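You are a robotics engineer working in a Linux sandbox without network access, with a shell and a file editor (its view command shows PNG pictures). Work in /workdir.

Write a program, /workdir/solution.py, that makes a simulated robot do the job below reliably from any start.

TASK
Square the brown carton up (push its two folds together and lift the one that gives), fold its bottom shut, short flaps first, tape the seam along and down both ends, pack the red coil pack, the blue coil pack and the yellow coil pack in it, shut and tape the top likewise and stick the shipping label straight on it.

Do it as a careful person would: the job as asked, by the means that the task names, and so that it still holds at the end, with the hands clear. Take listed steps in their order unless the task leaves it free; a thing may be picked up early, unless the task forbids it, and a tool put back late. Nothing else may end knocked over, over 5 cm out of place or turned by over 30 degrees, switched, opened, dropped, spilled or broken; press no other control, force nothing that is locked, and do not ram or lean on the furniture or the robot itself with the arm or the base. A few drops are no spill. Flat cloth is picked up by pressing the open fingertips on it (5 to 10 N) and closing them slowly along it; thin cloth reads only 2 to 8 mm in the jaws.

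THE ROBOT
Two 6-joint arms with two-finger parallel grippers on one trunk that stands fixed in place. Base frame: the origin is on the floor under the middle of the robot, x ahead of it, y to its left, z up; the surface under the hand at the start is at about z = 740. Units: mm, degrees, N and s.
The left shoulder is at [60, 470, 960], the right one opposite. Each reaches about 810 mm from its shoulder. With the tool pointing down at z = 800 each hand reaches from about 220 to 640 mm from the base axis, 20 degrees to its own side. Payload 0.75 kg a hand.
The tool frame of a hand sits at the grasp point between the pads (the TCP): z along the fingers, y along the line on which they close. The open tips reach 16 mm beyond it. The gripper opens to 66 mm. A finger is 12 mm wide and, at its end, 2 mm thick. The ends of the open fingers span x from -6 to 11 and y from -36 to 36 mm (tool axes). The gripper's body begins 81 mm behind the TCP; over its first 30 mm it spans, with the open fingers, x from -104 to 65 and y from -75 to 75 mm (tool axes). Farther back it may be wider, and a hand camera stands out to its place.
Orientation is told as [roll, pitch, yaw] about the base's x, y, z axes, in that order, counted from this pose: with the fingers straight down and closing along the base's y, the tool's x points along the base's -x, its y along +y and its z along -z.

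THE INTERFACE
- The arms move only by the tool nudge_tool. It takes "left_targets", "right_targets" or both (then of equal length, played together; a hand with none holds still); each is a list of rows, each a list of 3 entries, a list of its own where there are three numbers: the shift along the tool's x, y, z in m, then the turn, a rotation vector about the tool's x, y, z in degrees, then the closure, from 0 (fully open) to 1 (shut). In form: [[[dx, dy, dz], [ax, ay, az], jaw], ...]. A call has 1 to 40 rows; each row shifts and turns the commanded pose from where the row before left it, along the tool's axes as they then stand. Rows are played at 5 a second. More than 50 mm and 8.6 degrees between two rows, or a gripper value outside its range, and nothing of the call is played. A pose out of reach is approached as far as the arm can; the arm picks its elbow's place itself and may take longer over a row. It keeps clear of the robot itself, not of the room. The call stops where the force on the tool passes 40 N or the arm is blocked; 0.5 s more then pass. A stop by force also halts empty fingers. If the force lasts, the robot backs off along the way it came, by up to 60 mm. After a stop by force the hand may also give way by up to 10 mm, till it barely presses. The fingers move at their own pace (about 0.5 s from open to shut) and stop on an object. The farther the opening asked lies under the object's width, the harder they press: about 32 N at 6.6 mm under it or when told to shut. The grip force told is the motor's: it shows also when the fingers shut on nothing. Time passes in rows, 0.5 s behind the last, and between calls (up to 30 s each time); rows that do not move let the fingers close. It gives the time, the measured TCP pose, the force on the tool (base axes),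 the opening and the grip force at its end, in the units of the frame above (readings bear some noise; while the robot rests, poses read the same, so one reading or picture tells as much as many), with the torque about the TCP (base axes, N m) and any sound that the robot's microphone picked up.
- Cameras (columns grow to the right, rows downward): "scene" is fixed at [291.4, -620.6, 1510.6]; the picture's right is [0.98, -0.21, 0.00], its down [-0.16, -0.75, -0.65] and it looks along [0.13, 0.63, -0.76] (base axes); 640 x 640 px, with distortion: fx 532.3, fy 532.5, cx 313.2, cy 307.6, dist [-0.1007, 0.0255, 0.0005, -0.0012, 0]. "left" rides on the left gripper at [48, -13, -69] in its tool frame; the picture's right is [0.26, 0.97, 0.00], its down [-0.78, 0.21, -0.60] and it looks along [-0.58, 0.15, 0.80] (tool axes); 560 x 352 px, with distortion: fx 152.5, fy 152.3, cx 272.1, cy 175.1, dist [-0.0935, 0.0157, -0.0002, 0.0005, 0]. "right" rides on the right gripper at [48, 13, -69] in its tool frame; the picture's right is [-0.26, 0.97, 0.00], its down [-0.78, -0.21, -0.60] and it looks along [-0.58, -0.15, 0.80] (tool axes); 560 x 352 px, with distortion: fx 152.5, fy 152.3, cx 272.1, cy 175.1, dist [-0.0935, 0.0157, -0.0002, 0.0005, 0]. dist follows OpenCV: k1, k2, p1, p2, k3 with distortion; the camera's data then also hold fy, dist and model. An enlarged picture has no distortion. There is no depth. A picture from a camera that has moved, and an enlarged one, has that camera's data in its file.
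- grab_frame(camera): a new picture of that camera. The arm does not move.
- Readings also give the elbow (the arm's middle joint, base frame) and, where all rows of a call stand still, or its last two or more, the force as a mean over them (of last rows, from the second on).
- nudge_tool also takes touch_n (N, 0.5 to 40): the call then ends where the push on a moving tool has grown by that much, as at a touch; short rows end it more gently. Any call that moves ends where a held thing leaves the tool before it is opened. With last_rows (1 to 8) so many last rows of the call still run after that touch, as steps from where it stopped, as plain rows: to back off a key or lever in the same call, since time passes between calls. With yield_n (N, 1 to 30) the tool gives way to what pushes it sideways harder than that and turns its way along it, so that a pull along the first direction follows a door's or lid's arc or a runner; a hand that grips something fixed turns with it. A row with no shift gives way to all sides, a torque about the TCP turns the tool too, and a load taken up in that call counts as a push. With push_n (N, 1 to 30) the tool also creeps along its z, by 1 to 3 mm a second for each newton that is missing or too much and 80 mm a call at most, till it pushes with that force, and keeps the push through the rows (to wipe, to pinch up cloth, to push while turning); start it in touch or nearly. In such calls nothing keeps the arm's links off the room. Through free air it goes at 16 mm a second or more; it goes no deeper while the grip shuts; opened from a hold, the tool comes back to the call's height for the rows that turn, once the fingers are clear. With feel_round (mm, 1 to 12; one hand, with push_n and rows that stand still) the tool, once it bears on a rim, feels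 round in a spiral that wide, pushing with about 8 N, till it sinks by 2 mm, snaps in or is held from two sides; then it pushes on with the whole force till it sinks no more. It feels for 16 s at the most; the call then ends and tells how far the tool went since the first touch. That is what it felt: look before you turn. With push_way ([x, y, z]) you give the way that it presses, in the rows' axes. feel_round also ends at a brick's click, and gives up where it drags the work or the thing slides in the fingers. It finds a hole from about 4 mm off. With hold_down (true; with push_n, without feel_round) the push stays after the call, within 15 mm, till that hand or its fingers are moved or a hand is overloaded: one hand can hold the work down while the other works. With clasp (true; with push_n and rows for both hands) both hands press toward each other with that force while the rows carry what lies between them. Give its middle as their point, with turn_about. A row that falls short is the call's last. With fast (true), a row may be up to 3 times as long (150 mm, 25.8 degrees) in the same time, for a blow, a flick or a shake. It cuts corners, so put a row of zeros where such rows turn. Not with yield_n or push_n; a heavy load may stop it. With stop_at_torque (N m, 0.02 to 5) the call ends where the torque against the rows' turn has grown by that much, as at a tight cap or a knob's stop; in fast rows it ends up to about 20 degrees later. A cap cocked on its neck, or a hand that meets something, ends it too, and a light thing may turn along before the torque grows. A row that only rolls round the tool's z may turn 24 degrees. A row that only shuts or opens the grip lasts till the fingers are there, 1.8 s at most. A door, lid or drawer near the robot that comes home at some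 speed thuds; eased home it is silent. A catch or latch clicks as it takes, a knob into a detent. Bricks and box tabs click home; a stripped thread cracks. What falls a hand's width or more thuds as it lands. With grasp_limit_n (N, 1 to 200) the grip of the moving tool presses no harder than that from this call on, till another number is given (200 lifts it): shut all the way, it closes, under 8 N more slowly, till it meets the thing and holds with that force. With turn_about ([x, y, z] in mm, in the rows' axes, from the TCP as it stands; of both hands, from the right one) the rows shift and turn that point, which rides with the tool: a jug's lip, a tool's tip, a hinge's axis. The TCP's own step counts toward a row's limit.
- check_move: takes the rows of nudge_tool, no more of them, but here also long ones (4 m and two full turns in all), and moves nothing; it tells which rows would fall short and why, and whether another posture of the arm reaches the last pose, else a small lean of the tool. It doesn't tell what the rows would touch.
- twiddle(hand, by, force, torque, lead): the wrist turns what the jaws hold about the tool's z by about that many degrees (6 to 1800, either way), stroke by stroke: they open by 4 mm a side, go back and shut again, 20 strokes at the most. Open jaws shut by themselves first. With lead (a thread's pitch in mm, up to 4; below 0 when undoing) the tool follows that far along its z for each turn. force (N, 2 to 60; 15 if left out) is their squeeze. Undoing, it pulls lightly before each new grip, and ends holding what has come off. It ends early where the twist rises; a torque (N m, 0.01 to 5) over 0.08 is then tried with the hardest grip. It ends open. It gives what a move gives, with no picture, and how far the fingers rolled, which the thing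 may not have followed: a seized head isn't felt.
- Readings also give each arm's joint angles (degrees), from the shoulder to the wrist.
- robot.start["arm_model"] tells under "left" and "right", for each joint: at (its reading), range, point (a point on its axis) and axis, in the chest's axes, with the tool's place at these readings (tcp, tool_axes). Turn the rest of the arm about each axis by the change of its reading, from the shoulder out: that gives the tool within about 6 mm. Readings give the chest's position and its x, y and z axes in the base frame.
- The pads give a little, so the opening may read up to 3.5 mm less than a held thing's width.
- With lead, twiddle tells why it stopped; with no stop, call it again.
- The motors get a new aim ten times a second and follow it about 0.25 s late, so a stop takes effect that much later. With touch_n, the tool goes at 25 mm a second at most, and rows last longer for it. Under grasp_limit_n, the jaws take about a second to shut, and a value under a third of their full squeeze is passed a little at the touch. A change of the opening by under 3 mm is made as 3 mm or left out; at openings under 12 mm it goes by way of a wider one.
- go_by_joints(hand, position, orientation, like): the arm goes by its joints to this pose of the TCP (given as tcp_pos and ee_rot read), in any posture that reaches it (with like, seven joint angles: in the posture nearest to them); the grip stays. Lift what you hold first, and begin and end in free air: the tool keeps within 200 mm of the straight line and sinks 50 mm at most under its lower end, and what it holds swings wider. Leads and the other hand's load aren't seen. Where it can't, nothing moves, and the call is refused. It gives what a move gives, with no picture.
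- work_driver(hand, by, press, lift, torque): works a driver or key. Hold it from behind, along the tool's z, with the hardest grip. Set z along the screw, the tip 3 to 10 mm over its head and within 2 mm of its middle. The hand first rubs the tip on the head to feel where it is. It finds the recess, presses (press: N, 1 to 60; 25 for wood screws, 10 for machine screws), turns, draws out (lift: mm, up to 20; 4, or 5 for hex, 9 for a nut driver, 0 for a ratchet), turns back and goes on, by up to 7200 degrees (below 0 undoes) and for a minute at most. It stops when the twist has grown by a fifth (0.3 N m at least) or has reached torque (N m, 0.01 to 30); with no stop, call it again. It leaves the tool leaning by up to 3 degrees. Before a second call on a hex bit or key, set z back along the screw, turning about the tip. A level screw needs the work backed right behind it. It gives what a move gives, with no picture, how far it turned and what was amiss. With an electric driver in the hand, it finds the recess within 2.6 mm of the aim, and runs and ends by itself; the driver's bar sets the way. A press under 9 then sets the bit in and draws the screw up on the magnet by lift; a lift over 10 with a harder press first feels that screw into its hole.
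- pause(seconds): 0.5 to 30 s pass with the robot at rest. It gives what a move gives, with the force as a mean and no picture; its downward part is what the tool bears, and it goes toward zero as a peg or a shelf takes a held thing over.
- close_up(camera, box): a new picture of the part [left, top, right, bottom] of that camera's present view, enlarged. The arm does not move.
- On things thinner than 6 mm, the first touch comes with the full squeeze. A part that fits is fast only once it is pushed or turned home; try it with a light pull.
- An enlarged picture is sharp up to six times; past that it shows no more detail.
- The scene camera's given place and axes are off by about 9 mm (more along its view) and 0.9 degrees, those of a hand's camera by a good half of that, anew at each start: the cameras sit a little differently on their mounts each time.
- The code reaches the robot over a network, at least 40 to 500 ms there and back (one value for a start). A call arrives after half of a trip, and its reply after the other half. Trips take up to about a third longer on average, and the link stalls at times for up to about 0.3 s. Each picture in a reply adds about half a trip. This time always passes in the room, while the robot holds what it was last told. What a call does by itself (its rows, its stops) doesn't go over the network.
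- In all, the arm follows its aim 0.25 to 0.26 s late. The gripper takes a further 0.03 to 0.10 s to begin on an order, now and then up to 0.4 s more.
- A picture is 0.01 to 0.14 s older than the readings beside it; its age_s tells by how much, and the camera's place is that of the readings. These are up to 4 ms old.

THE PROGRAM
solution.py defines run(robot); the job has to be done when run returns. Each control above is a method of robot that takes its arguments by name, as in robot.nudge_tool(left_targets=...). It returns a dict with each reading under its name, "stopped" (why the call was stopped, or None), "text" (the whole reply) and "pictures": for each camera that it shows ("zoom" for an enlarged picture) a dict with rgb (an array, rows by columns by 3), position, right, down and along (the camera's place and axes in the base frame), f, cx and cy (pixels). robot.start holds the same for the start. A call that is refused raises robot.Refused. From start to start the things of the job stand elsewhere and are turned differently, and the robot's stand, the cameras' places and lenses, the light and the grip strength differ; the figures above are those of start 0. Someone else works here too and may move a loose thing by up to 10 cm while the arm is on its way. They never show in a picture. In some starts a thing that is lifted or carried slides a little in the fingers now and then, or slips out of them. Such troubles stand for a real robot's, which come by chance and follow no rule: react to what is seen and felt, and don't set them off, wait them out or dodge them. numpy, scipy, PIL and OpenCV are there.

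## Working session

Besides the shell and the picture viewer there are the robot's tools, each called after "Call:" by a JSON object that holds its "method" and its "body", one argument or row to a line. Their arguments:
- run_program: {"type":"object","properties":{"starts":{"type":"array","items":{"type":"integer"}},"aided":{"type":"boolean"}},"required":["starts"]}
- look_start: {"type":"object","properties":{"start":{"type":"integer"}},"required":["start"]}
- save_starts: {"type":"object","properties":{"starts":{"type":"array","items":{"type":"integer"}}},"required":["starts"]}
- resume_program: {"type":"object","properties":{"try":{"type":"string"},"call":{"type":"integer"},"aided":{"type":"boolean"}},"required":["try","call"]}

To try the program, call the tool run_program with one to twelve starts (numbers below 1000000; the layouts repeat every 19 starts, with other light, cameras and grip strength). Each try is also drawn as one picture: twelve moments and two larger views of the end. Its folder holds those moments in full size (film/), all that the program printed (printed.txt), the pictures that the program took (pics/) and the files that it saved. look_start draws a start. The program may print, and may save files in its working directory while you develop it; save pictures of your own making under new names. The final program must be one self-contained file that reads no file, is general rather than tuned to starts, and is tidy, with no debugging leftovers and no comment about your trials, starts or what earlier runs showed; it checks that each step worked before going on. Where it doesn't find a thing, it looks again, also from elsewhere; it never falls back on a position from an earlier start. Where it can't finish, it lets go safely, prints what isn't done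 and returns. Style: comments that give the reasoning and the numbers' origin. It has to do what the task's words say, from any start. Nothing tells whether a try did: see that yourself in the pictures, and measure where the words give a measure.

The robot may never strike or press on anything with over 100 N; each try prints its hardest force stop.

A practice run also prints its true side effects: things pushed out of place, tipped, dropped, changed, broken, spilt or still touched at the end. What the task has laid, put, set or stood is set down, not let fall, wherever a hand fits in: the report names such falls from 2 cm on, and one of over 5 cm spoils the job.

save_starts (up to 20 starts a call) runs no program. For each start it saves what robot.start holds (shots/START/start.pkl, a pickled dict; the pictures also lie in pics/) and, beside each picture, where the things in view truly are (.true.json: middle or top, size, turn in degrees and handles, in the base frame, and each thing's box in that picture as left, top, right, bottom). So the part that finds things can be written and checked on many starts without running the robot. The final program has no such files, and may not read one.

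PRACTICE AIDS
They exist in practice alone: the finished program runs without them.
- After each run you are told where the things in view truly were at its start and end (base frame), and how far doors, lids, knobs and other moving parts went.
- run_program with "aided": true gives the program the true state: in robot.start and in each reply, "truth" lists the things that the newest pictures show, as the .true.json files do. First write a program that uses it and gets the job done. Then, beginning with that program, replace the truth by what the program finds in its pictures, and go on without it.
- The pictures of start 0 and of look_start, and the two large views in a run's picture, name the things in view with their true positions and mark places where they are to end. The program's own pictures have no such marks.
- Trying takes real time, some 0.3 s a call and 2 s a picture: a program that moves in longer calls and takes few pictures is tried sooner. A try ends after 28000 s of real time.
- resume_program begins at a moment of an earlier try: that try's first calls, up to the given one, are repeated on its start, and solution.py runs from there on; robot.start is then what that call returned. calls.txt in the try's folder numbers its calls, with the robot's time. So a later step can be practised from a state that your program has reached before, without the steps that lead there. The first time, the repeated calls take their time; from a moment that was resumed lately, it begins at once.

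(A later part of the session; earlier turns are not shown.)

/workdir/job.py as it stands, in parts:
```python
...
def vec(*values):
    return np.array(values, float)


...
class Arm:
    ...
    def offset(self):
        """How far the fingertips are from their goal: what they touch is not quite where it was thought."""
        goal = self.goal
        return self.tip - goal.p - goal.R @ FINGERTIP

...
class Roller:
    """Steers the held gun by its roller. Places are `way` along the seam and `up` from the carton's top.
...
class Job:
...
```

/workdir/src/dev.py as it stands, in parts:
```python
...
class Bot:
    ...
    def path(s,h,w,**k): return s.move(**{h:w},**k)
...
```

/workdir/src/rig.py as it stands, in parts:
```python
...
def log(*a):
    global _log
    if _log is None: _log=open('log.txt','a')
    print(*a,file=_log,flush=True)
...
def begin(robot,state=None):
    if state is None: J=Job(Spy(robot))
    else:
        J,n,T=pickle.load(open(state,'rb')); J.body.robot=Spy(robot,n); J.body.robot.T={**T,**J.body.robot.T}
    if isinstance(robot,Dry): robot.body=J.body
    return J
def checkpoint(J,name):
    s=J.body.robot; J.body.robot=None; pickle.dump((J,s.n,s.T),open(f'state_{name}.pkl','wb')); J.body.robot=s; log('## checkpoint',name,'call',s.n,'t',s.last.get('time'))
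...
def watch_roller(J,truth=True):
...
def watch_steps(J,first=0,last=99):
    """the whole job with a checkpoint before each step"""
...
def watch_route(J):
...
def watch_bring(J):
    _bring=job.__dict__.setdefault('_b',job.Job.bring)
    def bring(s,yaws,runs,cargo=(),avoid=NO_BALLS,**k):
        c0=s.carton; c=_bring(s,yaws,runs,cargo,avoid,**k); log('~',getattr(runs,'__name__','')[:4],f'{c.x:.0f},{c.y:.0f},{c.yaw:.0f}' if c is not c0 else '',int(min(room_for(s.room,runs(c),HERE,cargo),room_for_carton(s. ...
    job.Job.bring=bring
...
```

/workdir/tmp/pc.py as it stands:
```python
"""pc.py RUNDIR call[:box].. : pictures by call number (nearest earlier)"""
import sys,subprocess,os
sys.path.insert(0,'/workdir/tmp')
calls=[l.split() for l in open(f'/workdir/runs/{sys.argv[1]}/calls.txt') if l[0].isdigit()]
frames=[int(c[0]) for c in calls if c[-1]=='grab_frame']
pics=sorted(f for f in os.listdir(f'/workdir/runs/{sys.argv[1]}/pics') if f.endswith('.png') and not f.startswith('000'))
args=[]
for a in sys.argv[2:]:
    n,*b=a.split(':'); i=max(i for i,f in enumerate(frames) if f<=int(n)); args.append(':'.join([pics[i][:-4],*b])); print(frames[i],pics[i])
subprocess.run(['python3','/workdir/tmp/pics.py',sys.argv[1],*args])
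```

View /workdir/runs/128_start8026/film.png

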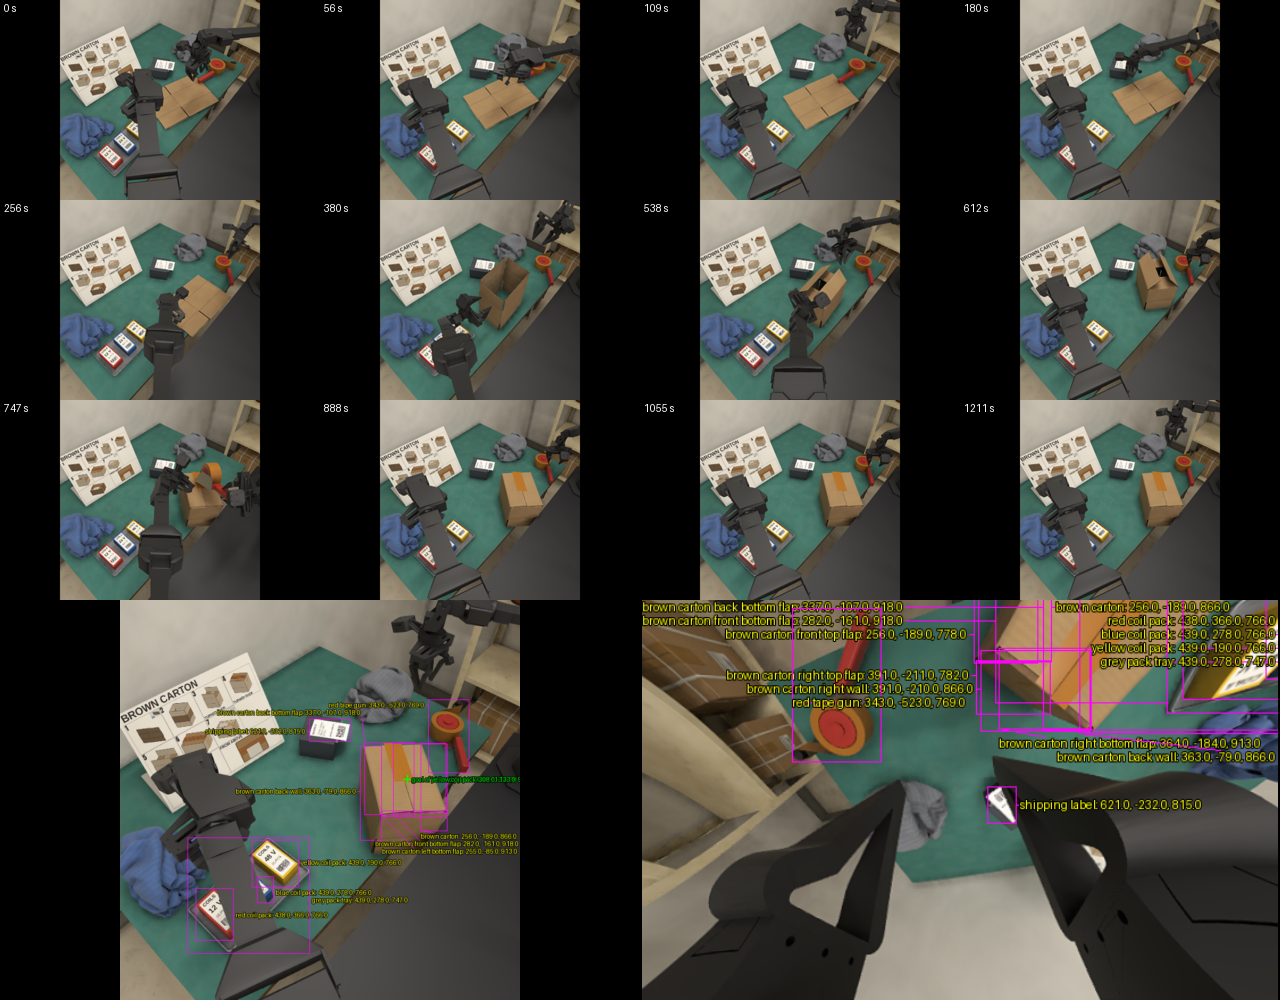

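```bash
cd /workdir && sed -n 245,366p runs/128_start8026/calls.txt | awk '{printf "%s:%s%s ", $1, $2, ($4=="grab_frame"?"G":($4=="go_by_joints"?"J":($4=="pause"?"P":"")))}'; echo; cat tmp/pics.py; ls runs/128_start8026/film; sed -n 1,200p src/rig.py | grep -n "def " 
```

```text
245:589.2 246:589.4G 247:591.3 248:591.5G 249:594.9 250:595.1G 251:602.5 252:605.3 253:605.5G 254:606.8 255:611.5 256:611.7G 257:612.0G 258:613.4 259:615.1 260:617.0 261:617.2G 262:621.1 263:623.8 264:624.1G 265:625.8 266:631.5 267:637.9 268:638.1G 269:638.4G 270:638.6G 271:639.0G 272:642.1 273:644.6 274:645.9 275:647.1 276:648.9 277:650.6 278:652.1 279:653.6 280:655.1 281:656.6 282:658.7 283:660.2 284:662.5 285:664.4 286:666.7 287:669.6 288:671.1 289:672.8 290:677.7 291:679.0 292:680.3 293:682.2 294:683.9J 295:688.4 296:690.1 297:691.6 298:698.5 299:703.6 300:704.9 301:706.4 302:707.5 303:708.6 304:709.5 305:713.1 306:716.0 307:717.9 308:719.8 309:721.7 310:723.6 311:725.1 312:728.4 313:730.5 314:732.6 315:734.7 316:736.8 317:738.9 318:745.6 319:747.3 320:751.5 321:751.6G 322:759.8 323:761.5 324:767.6 325:769.7 326:772.2 327:773.9 328:774.1G 329:778.0 330:778.2G 331:783.7 332:783.9G 333:785.6 334:787.3J 335:792.6 336:792.7G 337:795.1 338:795.3G 339:797.2 340:797.4G 341:801.2 342:801.4G 343:806.6 344:806.8G 345:809.1 346:809.3G 347:810.3J 348:817.4 349:818.4J 350:824.9 351:827.1 352:827.2G 353:830.8 354:830.9G 355:837.2 356:837.4G 357:844.2 358:847.9 359:852.5 360:852.7G 361:858.1 362:858.3G 363:872.4 364:875.2 365:875.4G 366:876.7 
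"""pics.py RUN name[:x0,y0,x1,y1] ... -> tmp/z.png"""
import sys,glob
from PIL import Image,ImageDraw
d=sorted(glob.glob(f'/workdir/runs/{sys.argv[1]}*'))[0]; ims=[]
for a in sys.argv[2:]:
    n,*b=a.split(':'); f=(glob.glob(f'{d}/pics/{n}*.png')+glob.glob(f'{d}/film/{n}*.png'))[0]; im=Image.open(f).convert('RGB')
    if b: im=im.crop([int(v) for v in b[0].split(',')])
    im=im.resize((im.width*352//im.height,352),Image.LANCZOS); ImageDraw.Draw(im).text((2,2),n,fill='red'); ims.append(im)
rows=[[]]
for im in ims:
    if sum(i.width for i in rows[-1])+im.width>1250: rows.append([])
    rows[-1].append(im)
o=Image.new('RGB',(max(sum(i.width for i in r) for r in rows),352*len(rows)))
for y,r in enumerate(rows):
    x=0
    for im in r: o.paste(im,(x,352*y)); x+=im.width
o.save('/workdir/tmp/z.png')
00_0s.png
01_56s.png
02_109s.png
03_180s.png
04_256s.png
05_380s.png
06_538s.png
07_612s.png
08_747s.png
09_888s.png
10_1055s.png
11_1211s.png
7:def log(*a):
12:    def __init__(s,robot,n=0):
14:    def note(s,r):
17:    def __getattr__(s,name):
18:        def f(**k):
31:    def __init__(s,start): s.start=start; s.r={k:v for k,v in start.items() if k!='pictures'}; s.r['text']=''; s.rows=0
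32:    def fill(s):
37:    def nudge_tool(s,**k):
44:    def go_by_joints(s,**k): return s.fill()
45:    def pause(s,**k): return s.fill()
46:    def grab_frame(s,camera):
51:def begin(robot,state=None):
57:def checkpoint(J,name):
59:def pack_views(views): return [(v.camera,cv2.imencode('.png',v.rgb)[1],v.mount,v.joints,v.lens,v.distortion) for v in views]
60:def unpack_views(P,casts,errors):
62:def err(a): return a.pose.p+a.pose.R@FINGERTIP-a.goal.p-a.goal.R@FINGERTIP
63:def gauge(c,T):
66:def true_of(G,t,dyaw=0,key='centre'): return G[0]+about(2,G[2])@(vec(*t[key])-G[1]),t.get('yaw',0)+G[2]+dyaw
67:def versus(G,thing,t,dyaw=0):
71:def truecarton(J):
80:def cs(c): return f"({c.x:.1f},{c.y:.1f}) {c.yaw:.1f} w{c.wall:.0f} f{vec(*c.flaps).round().astype(int)}"
81:def watch(J):
83:    def wrap(c,views,room,span=0):
94:def resume(robot,run,name):
101:def guarded(J,f):
106:def feel(J,tag='',hands=HANDS,truth=True):
110:def trueroller(J,R):
116:def watch_roller(J,truth=True):
118:    def wrap(R,way,up,lean,push=(0,0),twist=0,trim=0,**k):
124:    def held(v):
128:def viewof(J,path):
130:def state(run,name): return upgrade(pickle.load(open(f'/workdir/runs/{run}/state_{name}.pkl','rb'))[0])
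131:def watch_find(J):
132:    def wrap(thing,views,masks,span,turn):
137:    def held(v,c,e): h=_fp(v,c,e); log(f'[{J.body.robot.n}] hold',c,h if h is None else h.round()); return h
141:def watch_steps(J,first=0,last=99):
144:    def recover(s):
149:        def logged():
160:def upgrade(J):
165:def watch_tape(J):
168:    def wrap(R,way,up,lean,push=(0,0),*a,**k):
172:    def finish(R):
178:def start_of(robot):
181:def watch_route(J):
183:    def wrap(hand,start,goal,balls,distance,sway=2):
193:def watch_bring(J):
195:    def bring(s,yaws,runs,cargo=(),avoid=NO_BALLS,**k):
198:def carry_on(robot,run,i,last=99):
200:def spy_moves(J,truth=False):
```

```bash
cd /workdir && python3 tmp/pc.py 128_start8026 268 271 321 330 332 336 338 340; sed -n 1,30p src/rig.py; sed -n 51,60p src/rig.py; sed -n 160,177p src/rig.py
```

```text
268 308_left.png
271 311_right.png
321 364_right.png
330 373_right.png
332 375_right.png
336 380_left.png
338 382_right.png
340 384_right.png
"""dev rig around job.py: logging, truth, checkpoints, dry runs"""
import sys,os,pickle,time,traceback,json,glob; sys.path.insert(0,'/workdir'); sys.path.insert(0,'/workdir/tmp')
import job
from job import *
from show import save,draw,classes
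_log=None
def log(*a):
    global _log
    if _log is None: _log=open('log.txt','a')
    print(*a,file=_log,flush=True)
class Spy:
    def __init__(s,robot,n=0):
        s.r=robot; s.n=n; s.T={}; s.start=robot.start; s.Refused=robot.Refused; s.note(robot.start); s.dry=isinstance(robot,Dry)
    def note(s,r):
        s.last=r; s.seen=[]
        for t in r.get('truth') or []: s.T[t['name']]=t; s.seen.append(t['name'])
    def __getattr__(s,name):
        def f(**k):
            s.n+=1; r=getattr(s.r,name)(**k); s.note(r)
            if 'left_ft_force' in r and not s.dry:
                f=[np.linalg.norm(r[h+'_ft_force']) for h in HANDS]
                if max(f)>30: log(f'[{s.n}] force',vec(*f).round(),[x.name+str(x.lineno) for x in traceback.extract_stack() if x.filename.endswith('job.py')][:2])
            if r.get('stopped') or 'out of reach' in r['text']: log(f'[{s.n}] !!',[l[:230] for l in r['text'].split('\n') if l.startswith('stopped') or 'out of reach' in l])
            odd=[w for l in r['text'].split('\n') if l.startswith('heard:') for w in l[6:].split(',') if w.strip()!='rip']
            if odd: log(f'[{s.n}] heard',odd)
            return r
        return f
class Dry:
    dry=True
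    class Refused(Exception): pass
def begin(robot,state=None):
    if state is None: J=Job(Spy(robot))
    else:
        J,n,T=pickle.load(open(state,'rb')); J.body.robot=Spy(robot,n); J.body.robot.T={**T,**J.body.robot.T}
    if isinstance(robot,Dry): robot.body=J.body
    return J
def checkpoint(J,name):
    s=J.body.robot; J.body.robot=None; pickle.dump((J,s.n,s.T),open(f'state_{name}.pkl','wb')); J.body.robot=s; log('## checkpoint',name,'call',s.n,'t',s.last.get('time'))
def pack_views(views): return [(v.camera,cv2.imencode('.png',v.rgb)[1],v.mount,v.joints,v.lens,v.distortion) for v in views]
def unpack_views(P,casts,errors):
def upgrade(J):
    for a in J.body.arms.values(): a.__dict__.setdefault('holds',None); a.__dict__.setdefault('force',0)
    J.room.fixed=Room(J.room.fixed.boxes[1][0]).fixed; J.body.__dict__.setdefault('rows_a_call',ROWS); J.room.__dict__.setdefault('caution',0)
    for k,v in dict(tape_laid=False,berth=J.things.get("gun"),gun_home=None,views=[],or_else=[],handle_width=21.7,gun_swing=72,packed={c for c in COLOURS if c not in J.room.things},free_slots=[s for s,c in zip(SLOTS,COLOURS) if c in J.room.things],pack_hold=PACK_HOLD,label_laid=False).items(): J.__dict__.setdefault(k,v)
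    return J
def watch_tape(J):
    """one line for each pass"""
    go,fin=job.__dict__.setdefault('_ro',(job.Roller.go,job.Roller.cut))
    def wrap(R,way,up,lean,push=(0,0),*a,**k):
        h=go(R,way,up,lean,push,*a,**k)
        if J.body.robot.dry: return ['rip','snap']
        R.__dict__.setdefault('tr',[]).append(f"{way:.0f},{up:.0f}"+(f"F{push[0]}" if push[0] and not push[1] else '')+':'+''.join(x[0] for x in h)+(f"!{R.lack.round().astype(int)}" if abs(R.lack).max()>9 else '')); return h
    def finish(R):
        try: fin(R)
        finally: log(f'[{J.body.robot.n}] tape',vec(R.swing).round(),R.bias.round(),' '.join(x for x in getattr(R,'tr',[]) if x[-1]!=':'))
    job.Roller.go=wrap; job.Roller.cut=finish
    if J.body.robot.dry:
        job.find_held_gun=lambda v: 72; job.is_taped=lambda c,v: True
```

View /workdir/tmp/z.png

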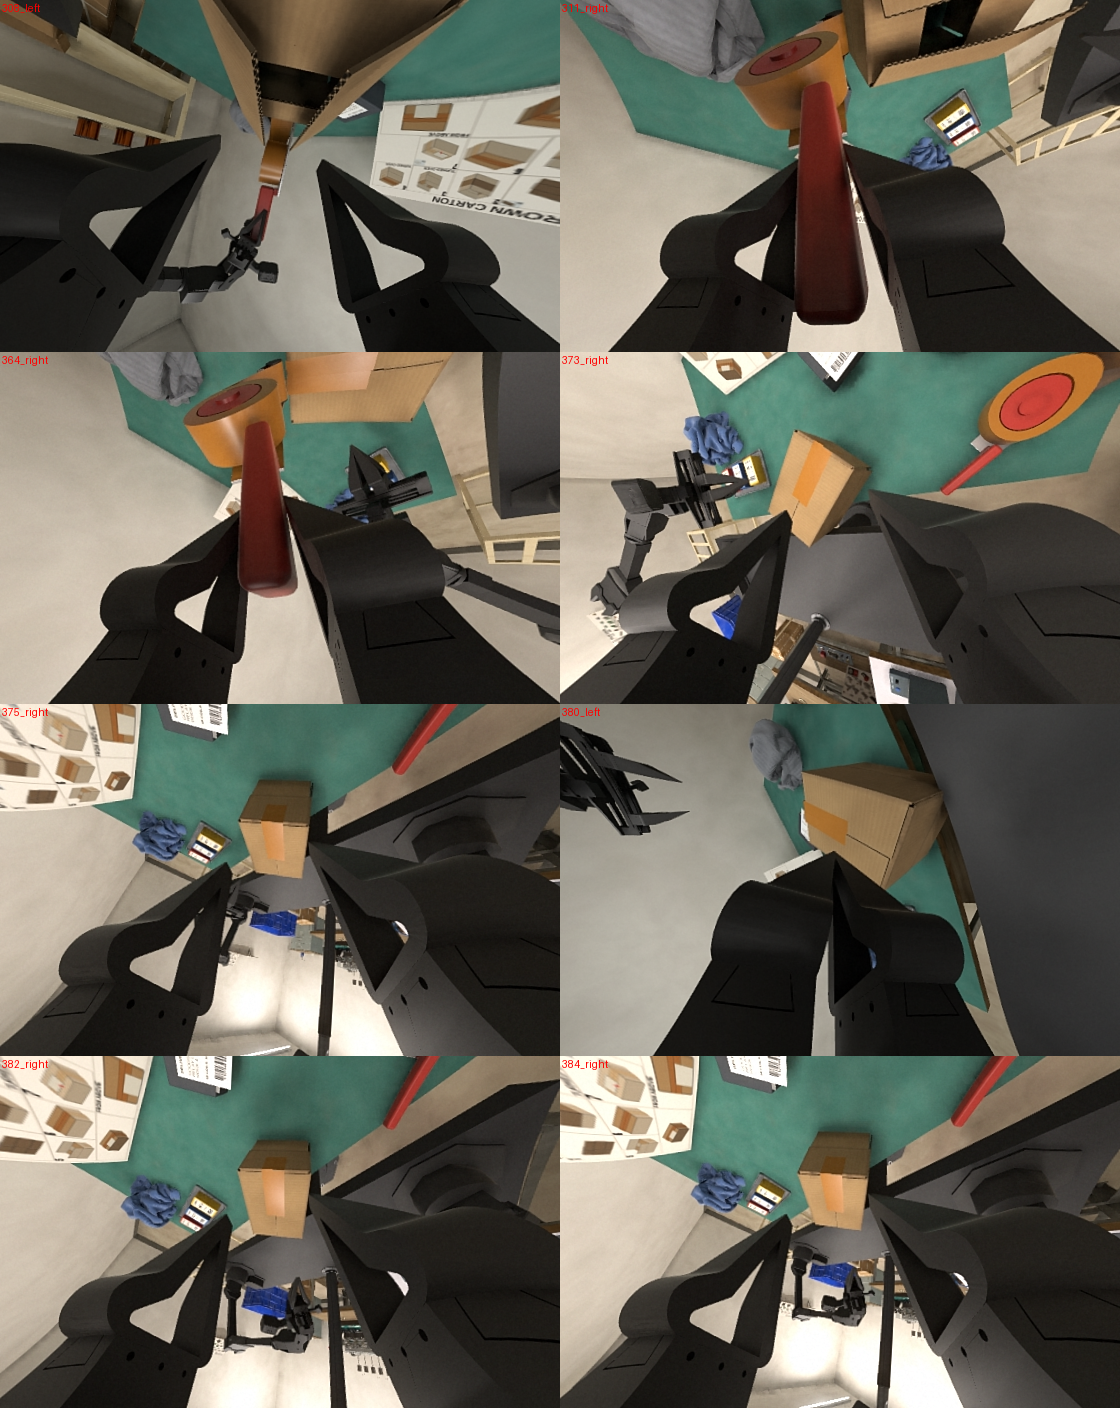

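```bash
cd /workdir && sed -n 106,127p src/rig.py; sed -n 141,159p src/rig.py; sed -n 198,215p src/rig.py; grep -n "def carton_holder" -B12 -A40 parts/70_poses.py; head -3 runs/128_start8022/calls.txt; grep -v "nudge_tool$\|grab_frame$\|go_by_joints$\|pause$" runs/128_start8022/calls.txt | head; cat runs/128_start8022/printed.txt
```

```text
def feel(J,tag='',hands=HANDS,truth=True):
    s=J.body.robot; F={h:vec(*s.last.get(h+'_ft_force',(0,0,0))).round().astype(int) for h in hands}
    if truth and not s.dry: s.grab_frame(camera='scene')
    log(f'[{s.n}]',tag,*[f'{h[0]} F{F[h]} off{J.body.arms[h].offset.round().astype(int)} w{J.body.arms[h].width:.1f}' for h in hands],truecarton(J) if truth else '')
def trueroller(J,R):
    """true roller (way, across, up), lean, and the carton's shift"""
    s=J.body.robot; s.grab_frame(camera='scene'); g=s.T['red tape gun']; c=true_of(J.G,g)[0]; h=J.G[0]+about(2,J.G[2])@(vec(*g['handles'][0])-J.G[1])
    A=J.body.right.pose.R@R.held(0).R; A=Rotation.align_vectors([unit(c-h),A[:,2]],[unit(vec(93,18,0)),Z],weights=[100,1])[0].as_matrix()
    r=(c+A@ROLLER-R.carton.point(0,0,TOP))@R.axes; t=s.T['brown carton']; m=true_of(J.G,t)[0]+R.carton.across*77
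    return f"true {r.round().astype(int)} lean {math.degrees(math.atan2(A[:,0]@R.axes[:,0],-A[2,0])):.0f} carton {((m-R.carton.centre)@R.axes).round().astype(int)}"
def watch_roller(J,truth=True):
    go=job.Roller.go
    def wrap(R,way,up,lean,push=(0,0),twist=0,trim=0,**k):
        h=go(R,way,up,lean,push,twist,trim,**k); s=J.body.robot
        if s.dry: return ['rip','snap']
        F=vec(*s.last['right_ft_force'])@R.axes
        log(f'[{s.n}] {way:.0f} {up:.0f} {lean} F{push} lack{R.lack.round().astype(int)} tw{R.twist:.1f} b{R.bias.round().astype(int)} f{F.round().astype(int)}',trueroller(J,R) if truth else '',' '.join(h)); return h
    job.Roller.go=wrap
    def held(v):
        x=72 if J.body.robot.dry else _fh(v); log('hold',x); return x
    job.find_held_gun=held
_fh=job.find_held_gun
def watch_steps(J,first=0,last=99):
    """the whole job with a checkpoint before each step"""
    steps=J.steps(); rec=job.__dict__.setdefault('_rec',job.Job.recover)
    def recover(s):
        e=sys.exc_info(); log(f'[{s.body.robot.n}] recover'); rec(s)
    job.Job.recover=recover
    for i,(what,step) in enumerate(steps):
        if not first<=i<=last: continue
        def logged():
            try: step()
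            except Trouble as e:
                log(f'[{J.body.robot.n}] TROUBLE {what}:',e,[l.strip().split(', ')[2][3:]+l.strip().split(', ')[1][5:] for l in traceback.format_exc().split('\n') if 'job.py' in l]); raise
        if not J.attempt(what,logged):
            log('GAVE UP',what); J.give_up(); return False
        if i==0:
            if J.body.robot.T: J.G=gauge(J.carton,J.body.robot.T)
            watch(J); watch_find(J)
        checkpoint(J,f's{i+1}')
    return True
def carry_on(robot,run,i,last=99):
    J=resume(robot,run,f's{i}'); watch_bring(J); watch_route(J); watch_tape(J); watch_steps(J,i,last); return J
def spy_moves(J,truth=False):
    mv=job.Body.move
    def move(b,paths,**k):
        try: mv(b,paths,**k)
        finally: feel(J,str(traceback.extract_stack()[-2].lineno),hands=list(paths),truth=truth)
    job.Body.move=move
def flat_truth(J):
    s=J.body.robot; s.grab_frame(camera='scene'); t=s.T['brown carton']; p,a=true_of(J.G,t)
    return p+heading(a)*75,a
class Slow(Exception): pass
def timed(J,limit=60,rows=40):
    """log real time of calls; abort when the simulation crawls"""
    J.body.rows_a_call=rows; call=job.__dict__.setdefault('_call',job.Body.call)
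    def wrap(b,control,moving=(),**k):
        t=time.time(); t0=b.robot.__dict__.get('tl')
        try: call(b,control,moving,**k)
136-            both(long_flap, (carton, 0, 60, 50), (carton, 0), (carton, 40), (carton, CREASED))]
137-
138-
139-def sleeve_runs(carton):
140-    return [*folding_runs(carton), both(sleeve_clasp, (carton, 22, 50), (carton,))]
141-
142-
143-def flap_holder(carton, up):
144-    """The open left fingers on both long flaps, at the end that the tape reaches last."""
145-    return tip_pose(carton.point(-80, -2, TOP + 8.5 + up), leaning(heading(carton.yaw - 8), 53), OPEN)
146-
147-
148:def carton_holder(carton, up):
149-    """The shut left fingers on the far flap, beside the tape's way."""
150-    return edge_pose(carton.point(-80, 55, TOP + 2.5 + up), heading(carton.yaw - 52), 58, 0)
151-
152-
153-def gun_pick(gun, up=0, opening=None):
154-    """The upright hand over the lying gun's handle, its camera toward the nose."""
155-    return Pose(gun.centre + gun.axes @ (GUN_HOLD + Z * (12 + up)), tool_frame(-Z, gun.axes[:, 0]), opening)
156-
157-
158-def gun_raised(gun, angle, up=0, tilt=0):
159-    """The hand that has raised the gun by `angle` about its nose's lower edge, and then by `up`; it may tilt nose up."""
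160-    tip = gun.centre + gun.axes @ (GUN_HOLD + GUN_NOSE - about(1, angle) @ GUN_NOSE + Z * (up - 4))
161-    return tip_pose(tip, gun_pick(gun).R @ about(1, tilt))
162-
163-
164-def roller_at(carton, held, way, up, lean):
165-    """The hand that has the roller's axle `way` mm along the seam from the carton's middle, toward its
166-    left end, and `up` above its top. The gun points down at lean 0; below 0 its handle leads."""
167-    nose = -Z * cos(lean) - carton.along * sin(lean)
168-    R = columns(nose, np.cross(-carton.across, nose), -carton.across) @ held.R.T
169-    return Pose(carton.point(-way, 0, TOP + up) - R @ (held.p + held.R @ ROLLER), R)
170-
171-
172-ON_WALL, ON_TOP = END + ROLLER_RADIUS, ROLLER_RADIUS + 2
173-STEEP = -60                                    # the lean at which the roller, not the blade, meets the far end
174-TAIL = -43                                     # the roller goes this far down the ends, for tails as on the card
175-
176-
177-def taping_runs(carton):
178-    held = gun_in_hand(GUN_SWING)
179-    roller = ((-ON_WALL - 22, TAIL + 10, 3), (-ON_WALL, TAIL, 3), (-ON_WALL, ON_TOP, -3), (-50, ON_TOP, -18), (85, ON_TOP, -40),
180-              (ON_WALL, ON_TOP, STEEP), (ON_WALL, TAIL, STEEP), (ON_WALL + 35, TAIL, -36))
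181-    return [{'left': [flap_holder(carton, 85), flap_holder(carton, 0)], 'right': [roller_at(carton, held, *r) for r in roller]},
182-            {'left': [carton_holder(carton, 40), carton_holder(carton, 0)]}]
183-
184-
185-def gun_cargo(held):
186-    return cargo_balls(GUN.body.placed(held.p, held.R))
187-
188-
1 0.9 s go_by_joints
2 4.4 s nudge_tool
3 5.5 s go_by_joints
tape the top: stopped in row 3 (right hand): the force on the tool passed its limit at 40 N (the readings are from after the stop); the commanded pose is now the measured one
The carton is packed, taped and labelled.
```

```bash
cd /workdir && cat > solution.py <<'EOF'
import sys; sys.path.insert(0,'/workdir/src')
from rig import *
def run(robot):
    J=begin(robot); watch_bring(J); watch_route(J); watch_roller(J,False)
    go=job.Roller.go
    def both_(R,*a,**k):
        h=go(R,*a,**k); s=J.body.robot
        log('      left',(vec(*s.last['left_ft_force'])@R.axes).round().astype(int),(J.body.left.offset@R.axes).round().astype(int),'w',J.body.right.width); return h
    job.Roller.go=both_; job.TRIES=1
    job.Job.give_up=lambda s: checkpoint(s,'fail')
    watch_steps(J,0,6)
EOF
for s in 8022 8028; do echo $s; sed -n 560,800p runs/128_start$s/calls.txt | awk '{printf "%s:%.1f%s ", $1, $2-t, ($4=="grab_frame"?"G":($4=="go_by_joints"?"J":($4=="pause"?"P":""))); t=$2}' | cut -c1-1900; echo; done
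```

```text
8022
560:1312.1 561:2.4 562:0.2G 563:0.4G 564:0.3G 565:1.6 566:1.1 567:1.9 568:1.4 569:1.3 570:1.4 571:1.4 572:1.3 573:1.7 574:3.1 575:0.3G 576:2.1 577:0.3G 578:2.7 579:0.2G 580:15.6 581:3.2 582:0.2G 583:1.3 584:4.8 585:0.2G 586:0.4G 587:1.5 588:1.8 589:1.9 590:0.2G 591:4.0 592:2.7 593:0.3G 594:3.3 595:0.3G 596:2.2 597:6.2 598:11.3 599:1.0 600:0.2G 601:0.4G 602:0.3G 603:0.4G 604:3.0 605:2.6 606:1.3 607:1.3 608:1.6 609:1.8 610:1.5 611:2.2 612:2.6 613:1.9 614:2.3 615:2.8 616:1.3 617:1.9 618:5.0 619:1.5 620:1.4 621:1.5 622:1.8J 623:2.7 624:2.0 625:1.5 626:7.0 627:4.5 628:2.0 629:1.5 630:1.1 631:1.2 632:0.9 633:3.6 634:2.9 635:2.0 636:1.2 637:1.7 638:2.0 639:1.7 640:1.1J 641:1.3 642:1.7J 643:6.4 644:2.6J 645:8.8 646:4.3 647:4.4 648:0.3G 649:4.3 650:0.2G 651:4.1 652:0.3G 653:5.9 654:1.1 655:0.3G 656:2.8 657:1.7 658:6.2 659:2.2 660:1.8 661:1.7 662:0.2G 663:15.5 664:7.2 665:0.2G 666:0.4G 667:0.3G 668:1.5 669:1.1 670:1.6 671:1.7 672:2.4 673:0.3G 674:2.1 675:0.3G 676:2.7 677:0.2G 678:12.8 679:2.8 680:0.2G 681:0.3G 682:0.4G 683:1.6 684:1.1 685:1.6 686:1.7 687:2.4 688:0.2G 689:2.2 690:0.2G 691:2.7 692:0.2G 693:15.7 694:3.3 695:0.3G 696:1.3 697:4.8 698:0.2G 699:0.4G 700:1.5 701:1.8 702:1.7 703:0.2G 704:3.9 705:2.8 706:0.2G 707:3.3 708:0.3G 709:2.2 710:6.2 711:11.0 712:1.1 713:0.3G 714:0.4G 715:0.4G 716:0.4G 717:3.0 718:2.6 719:1.3 720:1.3 721:1.6 722:1.8 723:1.5 724:2.2 725:2.5 726:2.0 727:2.4 728:2.9 729:1.4 730:1.7 731:5.0 732:1.3 733:1.5 734:1.6 735:1.7J 736:2.7 737:1.8 738:1.6 739:6.9 740:4.8 741:1.9 742:1.6 743:1.2 744:0.9 745:3.6 746:2.9 747:2.0 748:2.1 749:1.6 750:1.5 751:1.7 752:1.6 753:1.5 754:1.6 755:3.4 756:2.1 757:2.2 758:3.3 759:1.5 760:4.2 761:0.2G 762:10.7 763:1.1 764:1.8 765:6.2 766:2.1 767:1.7 768:1.9 769:0.2G 770:3.6 771:0.2G 772:5.4 773:0.2G 774:2.6 775:1.7J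 776:4.4 777:0.2G 778:2.3 779:0.3G 780:2.5 781:0.2G 782:5.9 783:3.0 784:0.3G 785:15.8 786:3.5 787:0.3G 788:0.3

8028
560:1213.1 561:1.4 562:2.7 563:0.1G 564:2.1 565:0.1G 566:2.7 567:0.1G 568:2.6 569:0.1G 570:3.9 571:0.0G 572:4.0 573:0.1G 574:14.6 575:2.5 576:0.1G 577:1.1 578:6.0 579:0.2G 580:0.2G 581:1.3 582:1.6 583:1.6 584:0.1G 585:3.7 586:2.6 587:0.1G 588:3.0 589:0.1G 590:1.8 591:5.2 592:5.2 593:0.2G 594:0.1G 595:0.2G 596:0.2G 597:2.8 598:2.4 599:1.2 600:1.2 601:1.5 602:1.6 603:2.0 604:2.4 605:2.0 606:2.2 607:2.7 608:1.5 609:1.5 610:4.9 611:1.2 612:1.2 613:6.2 614:1.6 615:1.4 616:6.8 617:4.4 618:1.6 619:1.4 620:1.0 621:0.8 622:3.4 623:2.9 624:1.8 625:1.5 626:1.5 627:1.4 628:1.4 629:1.4 630:1.7 631:1.9 632:1.5 633:1.0 634:1.6 635:1.8 636:1.6 637:1.6 638:0.9J 639:7.2 640:1.1J 641:8.7 642:3.4 643:3.8 644:0.2G 645:5.4 646:0.1G 647:2.9 648:0.1G 649:6.8 650:1.0 651:0.1G 652:2.0 653:1.6 654:6.0 655:2.0 656:1.6 657:1.6 658:0.1G 659:4.4 660:0.0G 661:5.0 662:0.1G 663:4.3 664:2.2 665:0.2G 666:15.3 667:3.0 668:0.1G 669:0.2G 670:0.2G 671:1.3 672:1.2 673:2.0 674:1.4 675:5.6 676:1.1 677:0.8 678:1.4 679:2.9 680:0.1G 681:3.1 682:0.1G 683:4.1 684:0.1G 685:6.5 686:3.3 687:0.1G 688:1.1 689:4.1 690:0.1G 691:0.2G 692:1.3 693:1.5 694:1.8 695:0.1G 696:3.1 697:1.6 698:1.6 699:0.1G 700:1.1 701:2.7 702:0.1G 703:1.1 704:5.1 705:0.1G 706:0.1G 707:1.7 708:2.0 709:1.6 710:6.9 711:0.0G 712:1.2 713:12.6 714:1.9 715:0.1G 716:0.2G 717:1.7 718:6.4 719:1.4 720:2.7P 721:0.8 722:0.8 723:0.7 724:0.8 725:0.8 726:0.8 727:0.8 728:0.8 729:0.8 730:1.8 731:1.0 732:1.8 733:1.8 734:1.6 735:1.6 736:1.6 737:1.9 738:1.8 739:1.7 740:1.2 741:1.7 742:1.0 743:1.9 744:1.0 745:1.7 746:1.6 747:1.8 748:1.8 749:1.8 750:1.2 751:1.6 752:1.0 753:1.8 754:1.8 755:0.9 756:0.1G 757:1.9 758:1.8 759:0.0G 760:2.0 761:1.2 762:0.1G 763:2.4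 764:1.2 765:1.8 766:1.8 767:1.9 768:0.8 
```

Call:
{"method": "run_program", "body": {
  "starts": [8026]
}}

```text
start 8026: the program ran to its end; ended at 774 s after 343 calls; force stops 0; side effects: none; picture: runs/129_start8026/film.png
truly, at the start (base frame, mm): red coil pack middle [438.0, 366.0, 766.0], turned -88.0 degrees; brown carton inside top [393.0, -47.0, 819.0], turned -108.0 degrees; blue coil pack middle [439.0, 278.0, 766.0], turned -90.0 degrees; yellow coil pack middle [439.0, 190.0, 766.0], turned -87.0 degrees; shipping label middle [621.0, -232.0, 815.0], turned -60.0 degrees; brown carton back bottom flap middle [305.0, -176.0, 751.0], turned to 0.0 degrees (shut 90.0, open 0.0); brown carton front bottom flap middle [351.0, -33.0, 742.0], turned to 0.0 degrees (shut 90.0, open 0.0); brown carton back wall middle [390.0, -203.0, 751.0], turned to 178.0 degrees (shut 90.0, open 0.0); brown carton left bottom flap middle [366.0, -1.0, 749.0], turned to 0.0 degrees (shut 90.0, open 0.0); brown carton left wall middle [446.0, -27.0, 749.0], turned to 2.0 degrees (shut 90.0, open 0.0); grey pack tray middle [439.0, 278.0, 747.0], turned -89.0 degrees; brown carton back top flap middle [474.0, -231.0, 751.0], turned to 0.0 degrees (shut 90.0, open 0.0); brown carton front top flap middle [520.0, -88.0, 742.0], turned to 0.0 degrees (shut 90.0, open 0.0); brown carton left top flap middle [527.0, -53.0, 749.0], turned to 0.0 degrees (shut 90.0, open 0.0); label feeder middle [643.0, -219.0, 777.0], turned -60.0 degrees; blue work shirt middle [626.0, 388.0, 784.0], its own corners (two of the hem, then the upper outer ends) [[533.0, 380.0, 743.0], [636.0, 405.0, 742.0], [545.0, 264.0, 752.0], [558.0, 447.0, 741.0]], the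 middle of its top edge [734.0, 356.0, 745.0], 12% lying open
truly, at the end (base frame, mm): brown carton middle [336.0, -271.0, 866.0], turned -40.0 degrees; red coil pack middle [438.0, 366.0, 766.0], turned -88.0 degrees; brown carton inside top [385.0, -212.0, 911.0], turned -40.0 degrees; blue coil pack middle [439.0, 278.0, 766.0], turned -90.0 degrees; yellow coil pack middle [439.0, 190.0, 766.0], turned -87.0 degrees; shipping label middle [621.0, -232.0, 815.0], turned -60.0 degrees; brown carton right bottom flap middle [442.0, -259.0, 913.0], turned to 90.0 degrees (shut 90.0, open 0.0); brown carton left wall middle [299.0, -140.0, 866.0], turned to 89.9 degrees (shut 90.0, open 0.0); brown carton left bottom flap middle [329.0, -165.0, 913.0], turned to 90.0 degrees (shut 90.0, open 0.0); brown carton right wall middle [471.0, -283.0, 866.0], turned to 89.9 degrees (shut 90.0, open 0.0); brown carton front bottom flap middle [361.0, -242.0, 917.0], turned to 90.2 degrees (shut 90.0, open 0.0); brown carton back bottom flap middle [410.0, -182.0, 917.0], turned to 90.3 degrees (shut 90.0, open 0.0); brown carton left top flap middle [299.0, -140.0, 782.0], turned to 0.3 degrees (shut 90.0, open 0.0); brown carton right top flap middle [471.0, -283.0, 782.0], turned to -0.0 degrees (shut 90.0, open 0.0); brown carton back wall middle [434.0, -153.0, 866.0], turned to 90.1 degrees (shut 90.0, open 0.0); grey work shirt middle [638.0, -521.0, 786.0], its own corners (two of the hem, then the upper outer ends) [[733.0, -563.0, 742.0], [704.0, -545.0, 741.0], [735.0, -482.0, 770.0], [733.0, -494.0, 744.0]], the middle of its top edge [580.0, -499.0, 820.0], 12% lying open
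truly, parts that move: brown carton back bottom flap turns from 90 (shut) to 0 (open) degrees: 0 at the start, 0 to 90.3 on the way, 90.3 at the end; brown carton front bottom flap turns from 90 (shut) to 0 (open) degrees: 0 at the start, -1.2 to 90.4 on the way, 90.2 at the end; brown carton back wall turns from 90 (shut) to 0 (open) degrees: 178 at the start, 45 to 178 on the way, 90.1 at the end; brown carton left bottom flap turns from 90 (shut) to 0 (open) degrees: 0 at the start, 0 to 127.1 on the way, 90 at the end; brown carton left wall turns from 90 (shut) to 0 (open) degrees: 2 at the start, 2 to 135 on the way, 89.9 at the end; brown carton back top flap turns from 90 (shut) to 0 (open) degrees: 0 at the start, -0.9 to 1.6 on the way, 0.4 at the end; brown carton front top flap turns from 90 (shut) to 0 (open) degrees: 0 at the start, -0.8 to 1.9 on the way, 0.3 at the end; brown carton left top flap turns from 90 (shut) to 0 (open) degrees: 0 at the start, 0 to 0.4 on the way, 0.3 at the end
```

```bash
cd /workdir && cut -c1-170 runs/129_start8026/log.txt | tail -90 | paste - - | sed 's/\t  */ | /' | cut -c1-220; python3 tmp/pc.py 128_start8026 271 321 >/dev/null; cp tmp/z.png tmp/z1.png; grep -n "hold" runs/129_start8026/log.txt
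```

```text
[141] seen (369.7,-91.6) -94.9 w91 f[0 0 0 0] 0.98 d [ 2. -2.] 	## checkpoint s3 call 141 t None
[161] seen (379.4,-83.4) -87.5 w80 f[ 3 -2  0  1] 0.98 d [-1.  7.] 	## checkpoint s4 call 161 t None
[177] seen (381.2,-83.3) -85.5 w90 f[ 3 -2  0  1] 0.96 d [2. 0.] 	[195] seen (380.9,-83.6) -85.7 w91 f[73 75  0  2] 0.97 d [-0. -0.] 
## checkpoint s5 call 195 t None	[231] seen (386.4,-84.4) -85.0 w90 f[84 84 45 47] 0.99 d [ 5. -1.] 
## checkpoint s6 call 231 t None	[252] seen (386.5,-214.0) -39.7 w90 f[84 84 49 51] 0.99 d [0. 0.] 
~ tapi 387,-214,-40 13	[255] find red tape gun 130 (330,-519,-51) 
[263] find red tape gun 60 (332,-520,-50) 	hold 66.2362001228549
hold 66.93715120218786	hold 71.0732294833585
hold 70.97720969152826	[281] -146 -43 3 F(0, 0) lack[  3  -3 -11] tw0.0 b[ 0 -2 -8] f[-15  17   7]  
      left [-2 -2 22] [ 1 -3 -3] w 22.0	[282] -134 -43 3 F(0, 0) lack[ 4 -1 -3] tw0.0 b[  0  -2 -10] f[-14  17   6]  
      left [-3 -2 22] [ 1 -3 -3] w 22.0	[283] -128 -43 3 F(3, 0) lack[-2  1  1] tw4.8 b[ 0 -2 -9] f[ 2 -6 -7]  
      left [-2 -2 22] [ 0 -2 -3] w 23.0	[284] -128 -43 3 F(5, 0) lack[-3  0  1] tw4.8 b[ 0 -2 -9] f[  4 -11 -13]  rip
      left [ 0 -2 22] [ 0 -2 -3] w 23.0	[285] -128 -29 3 F(6, 0) lack[-7  0  0] tw4.8 b[ 0 -1 -8] f[  7 -14 -16]  
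      left [-1 -2 22] [ 0 -2 -2] w 23.0	[286] -128 -29 3 F(8, 0) lack[-9  0 -1] tw4.8 b[ 0 -1 -9] f[  1 -11 -10]  
      left [-1 -2 22] [ 0 -2 -2] w 23.0	[287] -128 -10 3 F(8, 0) lack[-14  -1   0] tw4.8 b[ 0 -2 -9] f[  6 -15 -17]  rip
      left [ 0 -1 23] [ 0 -3 -1] w 23.0	[288] -130 -8 0 F(0, 0) lack[-1  0 -2] tw0.0 b[ 0 -2 -9] f[-9 11  0]  
      left [-1 -1 22] [ 1 -3 -3] w 22.0	[289] -126 16 -3 F(0, 0) lack[ 0  0 -1] tw0.0 b[ 0 -2 -9] f[ -2   0 -13]  
      left [-1 -2 22] [ 1 -3 -3] w 22.0	[290] -106 19 -8 F(0, 0) lack[ 2  0 -2] tw0.0 b[ 1 -2 -9] f[-9 17  9]  
      left [-1 -1 21] [ 1 -3 -3] w 22.0	[291] -101 16 -8 F(0, 2) lack[ 3 -1 -5] tw0.0 b[ 1 -2 -9] f[-7 13 14]  rip
      left [-1 -2 24] [ 1 -3 -3] w 22.0	[292] -96 16 -9 F(1, 6) lack[-7 -2 -4] tw0.0 b[ 1 -2 -9] f[-6  6 16]  rip
      left [ 0 -1 21] [ 1 -3 -3] w 22.0	[293] -50 16 -18 F(2, 7) lack[11 -2 -2] tw4.8 b[ 1 -3 -9] f[-4  9 16]  rip
      left [ 0  0 21] [ 0 -2 -3] w 23.0	[301] 25 16 -30 F(2, 7) lack[ 5 -1 -1] tw6.0 b[ 5 -4 -9] f[ -6 -10   3]  rip rip rip rip
      left [-2 -1 23] [-3  1 10] w 24.1	[302] 70 16 -38 F(2, 7) lack[0 0 2] tw6.0 b[ 5 -4 -9] f[-8 -8  5]  rip rip rip
      left [-2  0 24] [-3  1 10] w 25.2	[303] 82 16 -40 F(2, 7) lack[-1  1  2] tw6.0 b[ 4 -3 -9] f[ -9 -10   1]  rip
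      left [-1  0 24] [-3  1 10] w 25.2	[304] 88 16 -42 F(2, 7) lack[0 0 2] tw6.0 b[ 4 -3 -9] f[-11 -11   2]  
      left [-1 -1 23] [-3  1 10] w 25.6	[305] 92 16 -42 F(2, 7) lack[0 0 3] tw6.0 b[ 4 -4 -9] f[-11 -11   1]  
      left [-1  0 25] [-3  1 10] w 25.6	[306] 96 16 -42 F(2, 7) lack[-1  0  3] tw6.0 b[ 4 -4 -9] f[-11 -11   0]  
      left [-1  0 23] [-3  1 10] w 25.6	[307] 100 16 -42 F(2, 7) lack[0 0 3] tw6.0 b[ 4 -4 -9] f[-12 -12   0]  rip
      left [-1 -2 23] [-3  1 10] w 25.6	[308] 103 16 -42 F(2, 7) lack[-1  0  3] tw6.0 b[ 4 -4 -9] f[-12 -10   0]  
      left [ 0  1 24] [-3  1 10] w 25.6	[309] 100 18 -55 F(0, 0) lack[-4  1  1] tw0.0 b[ 4 -4 -9] f[-13 -11  -7]  
      left [ 0  0 23] [-3  1 10] w 22.0	[310] 126 16 -60 F(0, 0) lack[-6  3  4] tw-0.0 b[ 4 -4 -9] f[-17 -14 -10]  
      left [ 1  1 24] [-3  1 10] w 22.0	[311] 134 -6 -60 F(0, 0) lack[-5  2  2] tw-0.0 b[ 1 -3 -7] f[0 1 1]  
      left [ 0 -1 24] [-3  1 10] w 22.0	[312] 128 -6 -60 F(0, 0) lack[-2 -1  0] tw-0.0 b[ 1 -3 -7] f[18 17 -1]  
      left [ 0  0 24] [-3  1 10] w 22.0	[313] 128 -6 -60 F(-3, 0) lack[ 1  1 -1] tw-0.0 b[ 1 -3 -7] f[ 9  7 -5]  
      left [ 0  0 24] [-3  1 10] w 22.0	[314] 128 -6 -60 F(-6, 0) lack[ 4 -1 -4] tw-0.0 b[  1  -3 -10] f[ 6  5 -4]  
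      left [ 0  0 24] [-3  1 10] w 22.0	[315] 128 -6 -60 F(-9, 0) lack[7 0 0] tw-1.4 b[  1  -3 -10] f[10  9 -2]  
      left [ 1  0 24] [-3  1 10] w 22.3	[316] 128 -6 -60 F(-12, 0) lack[ 3  3 10] tw-4.8 b[ 1 -1 -3] f[-1 -4 -4]  rip
      left [ 1  0 24] [-3  1 10] w 23.0	[317] 128 -28 -60 F(-14, 0) lack[ 3  0 -6] tw-6.0 b[ 1 -1 -3] f[13  2  1]  
      left [ 2  1 24] [-3  1 10] w 24.8	[318] 128 -43 -60 F(-14, 0) lack[ 5 -1 -8] tw-6.0 b[ 1 -2 -3] f[15  4  2]  rip
      left [ 0  0 23] [-3  1 10] w 25.2	[319] 128 -43 -48 F(-8.399999999999999, 0) lack[ 6 -1 -8] tw-6.0 b[ 1 -2 -3] f[21 14 -3]  
      left [ 2  0 24] [-3  1 10] w 24.8	[320] heard [' snap']
[320] 128 -43 -42 F(-8.399999999999999, 0) lack[ 7 -2 -8] tw-6.0 b[ 1 -2 -3] f[20 13  0]  snap | left [-1  0 24] [-3  1 10] w 24.5
[321] 165 -33 -40 F(0, 0) lack[-11  -1   2] tw-3.4 b[ 1 -2 -3] f[-15 -14 -12]   | left [-1  1 24] [-3  1 10] w 22.7
hold 72.07025765050649	[331] find red tape gun 130 (328,-519,-51) 
[339] seen (386.1,-214.1) -39.5 w90 f[90 90 86 87] 0.99 d [-0. -0.] 	## checkpoint s7 call 343 t None
25:hold 66.2362001228549
26:hold 66.93715120218786
27:hold 71.0732294833585
28:hold 70.97720969152826
98:hold 72.07025765050649
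```

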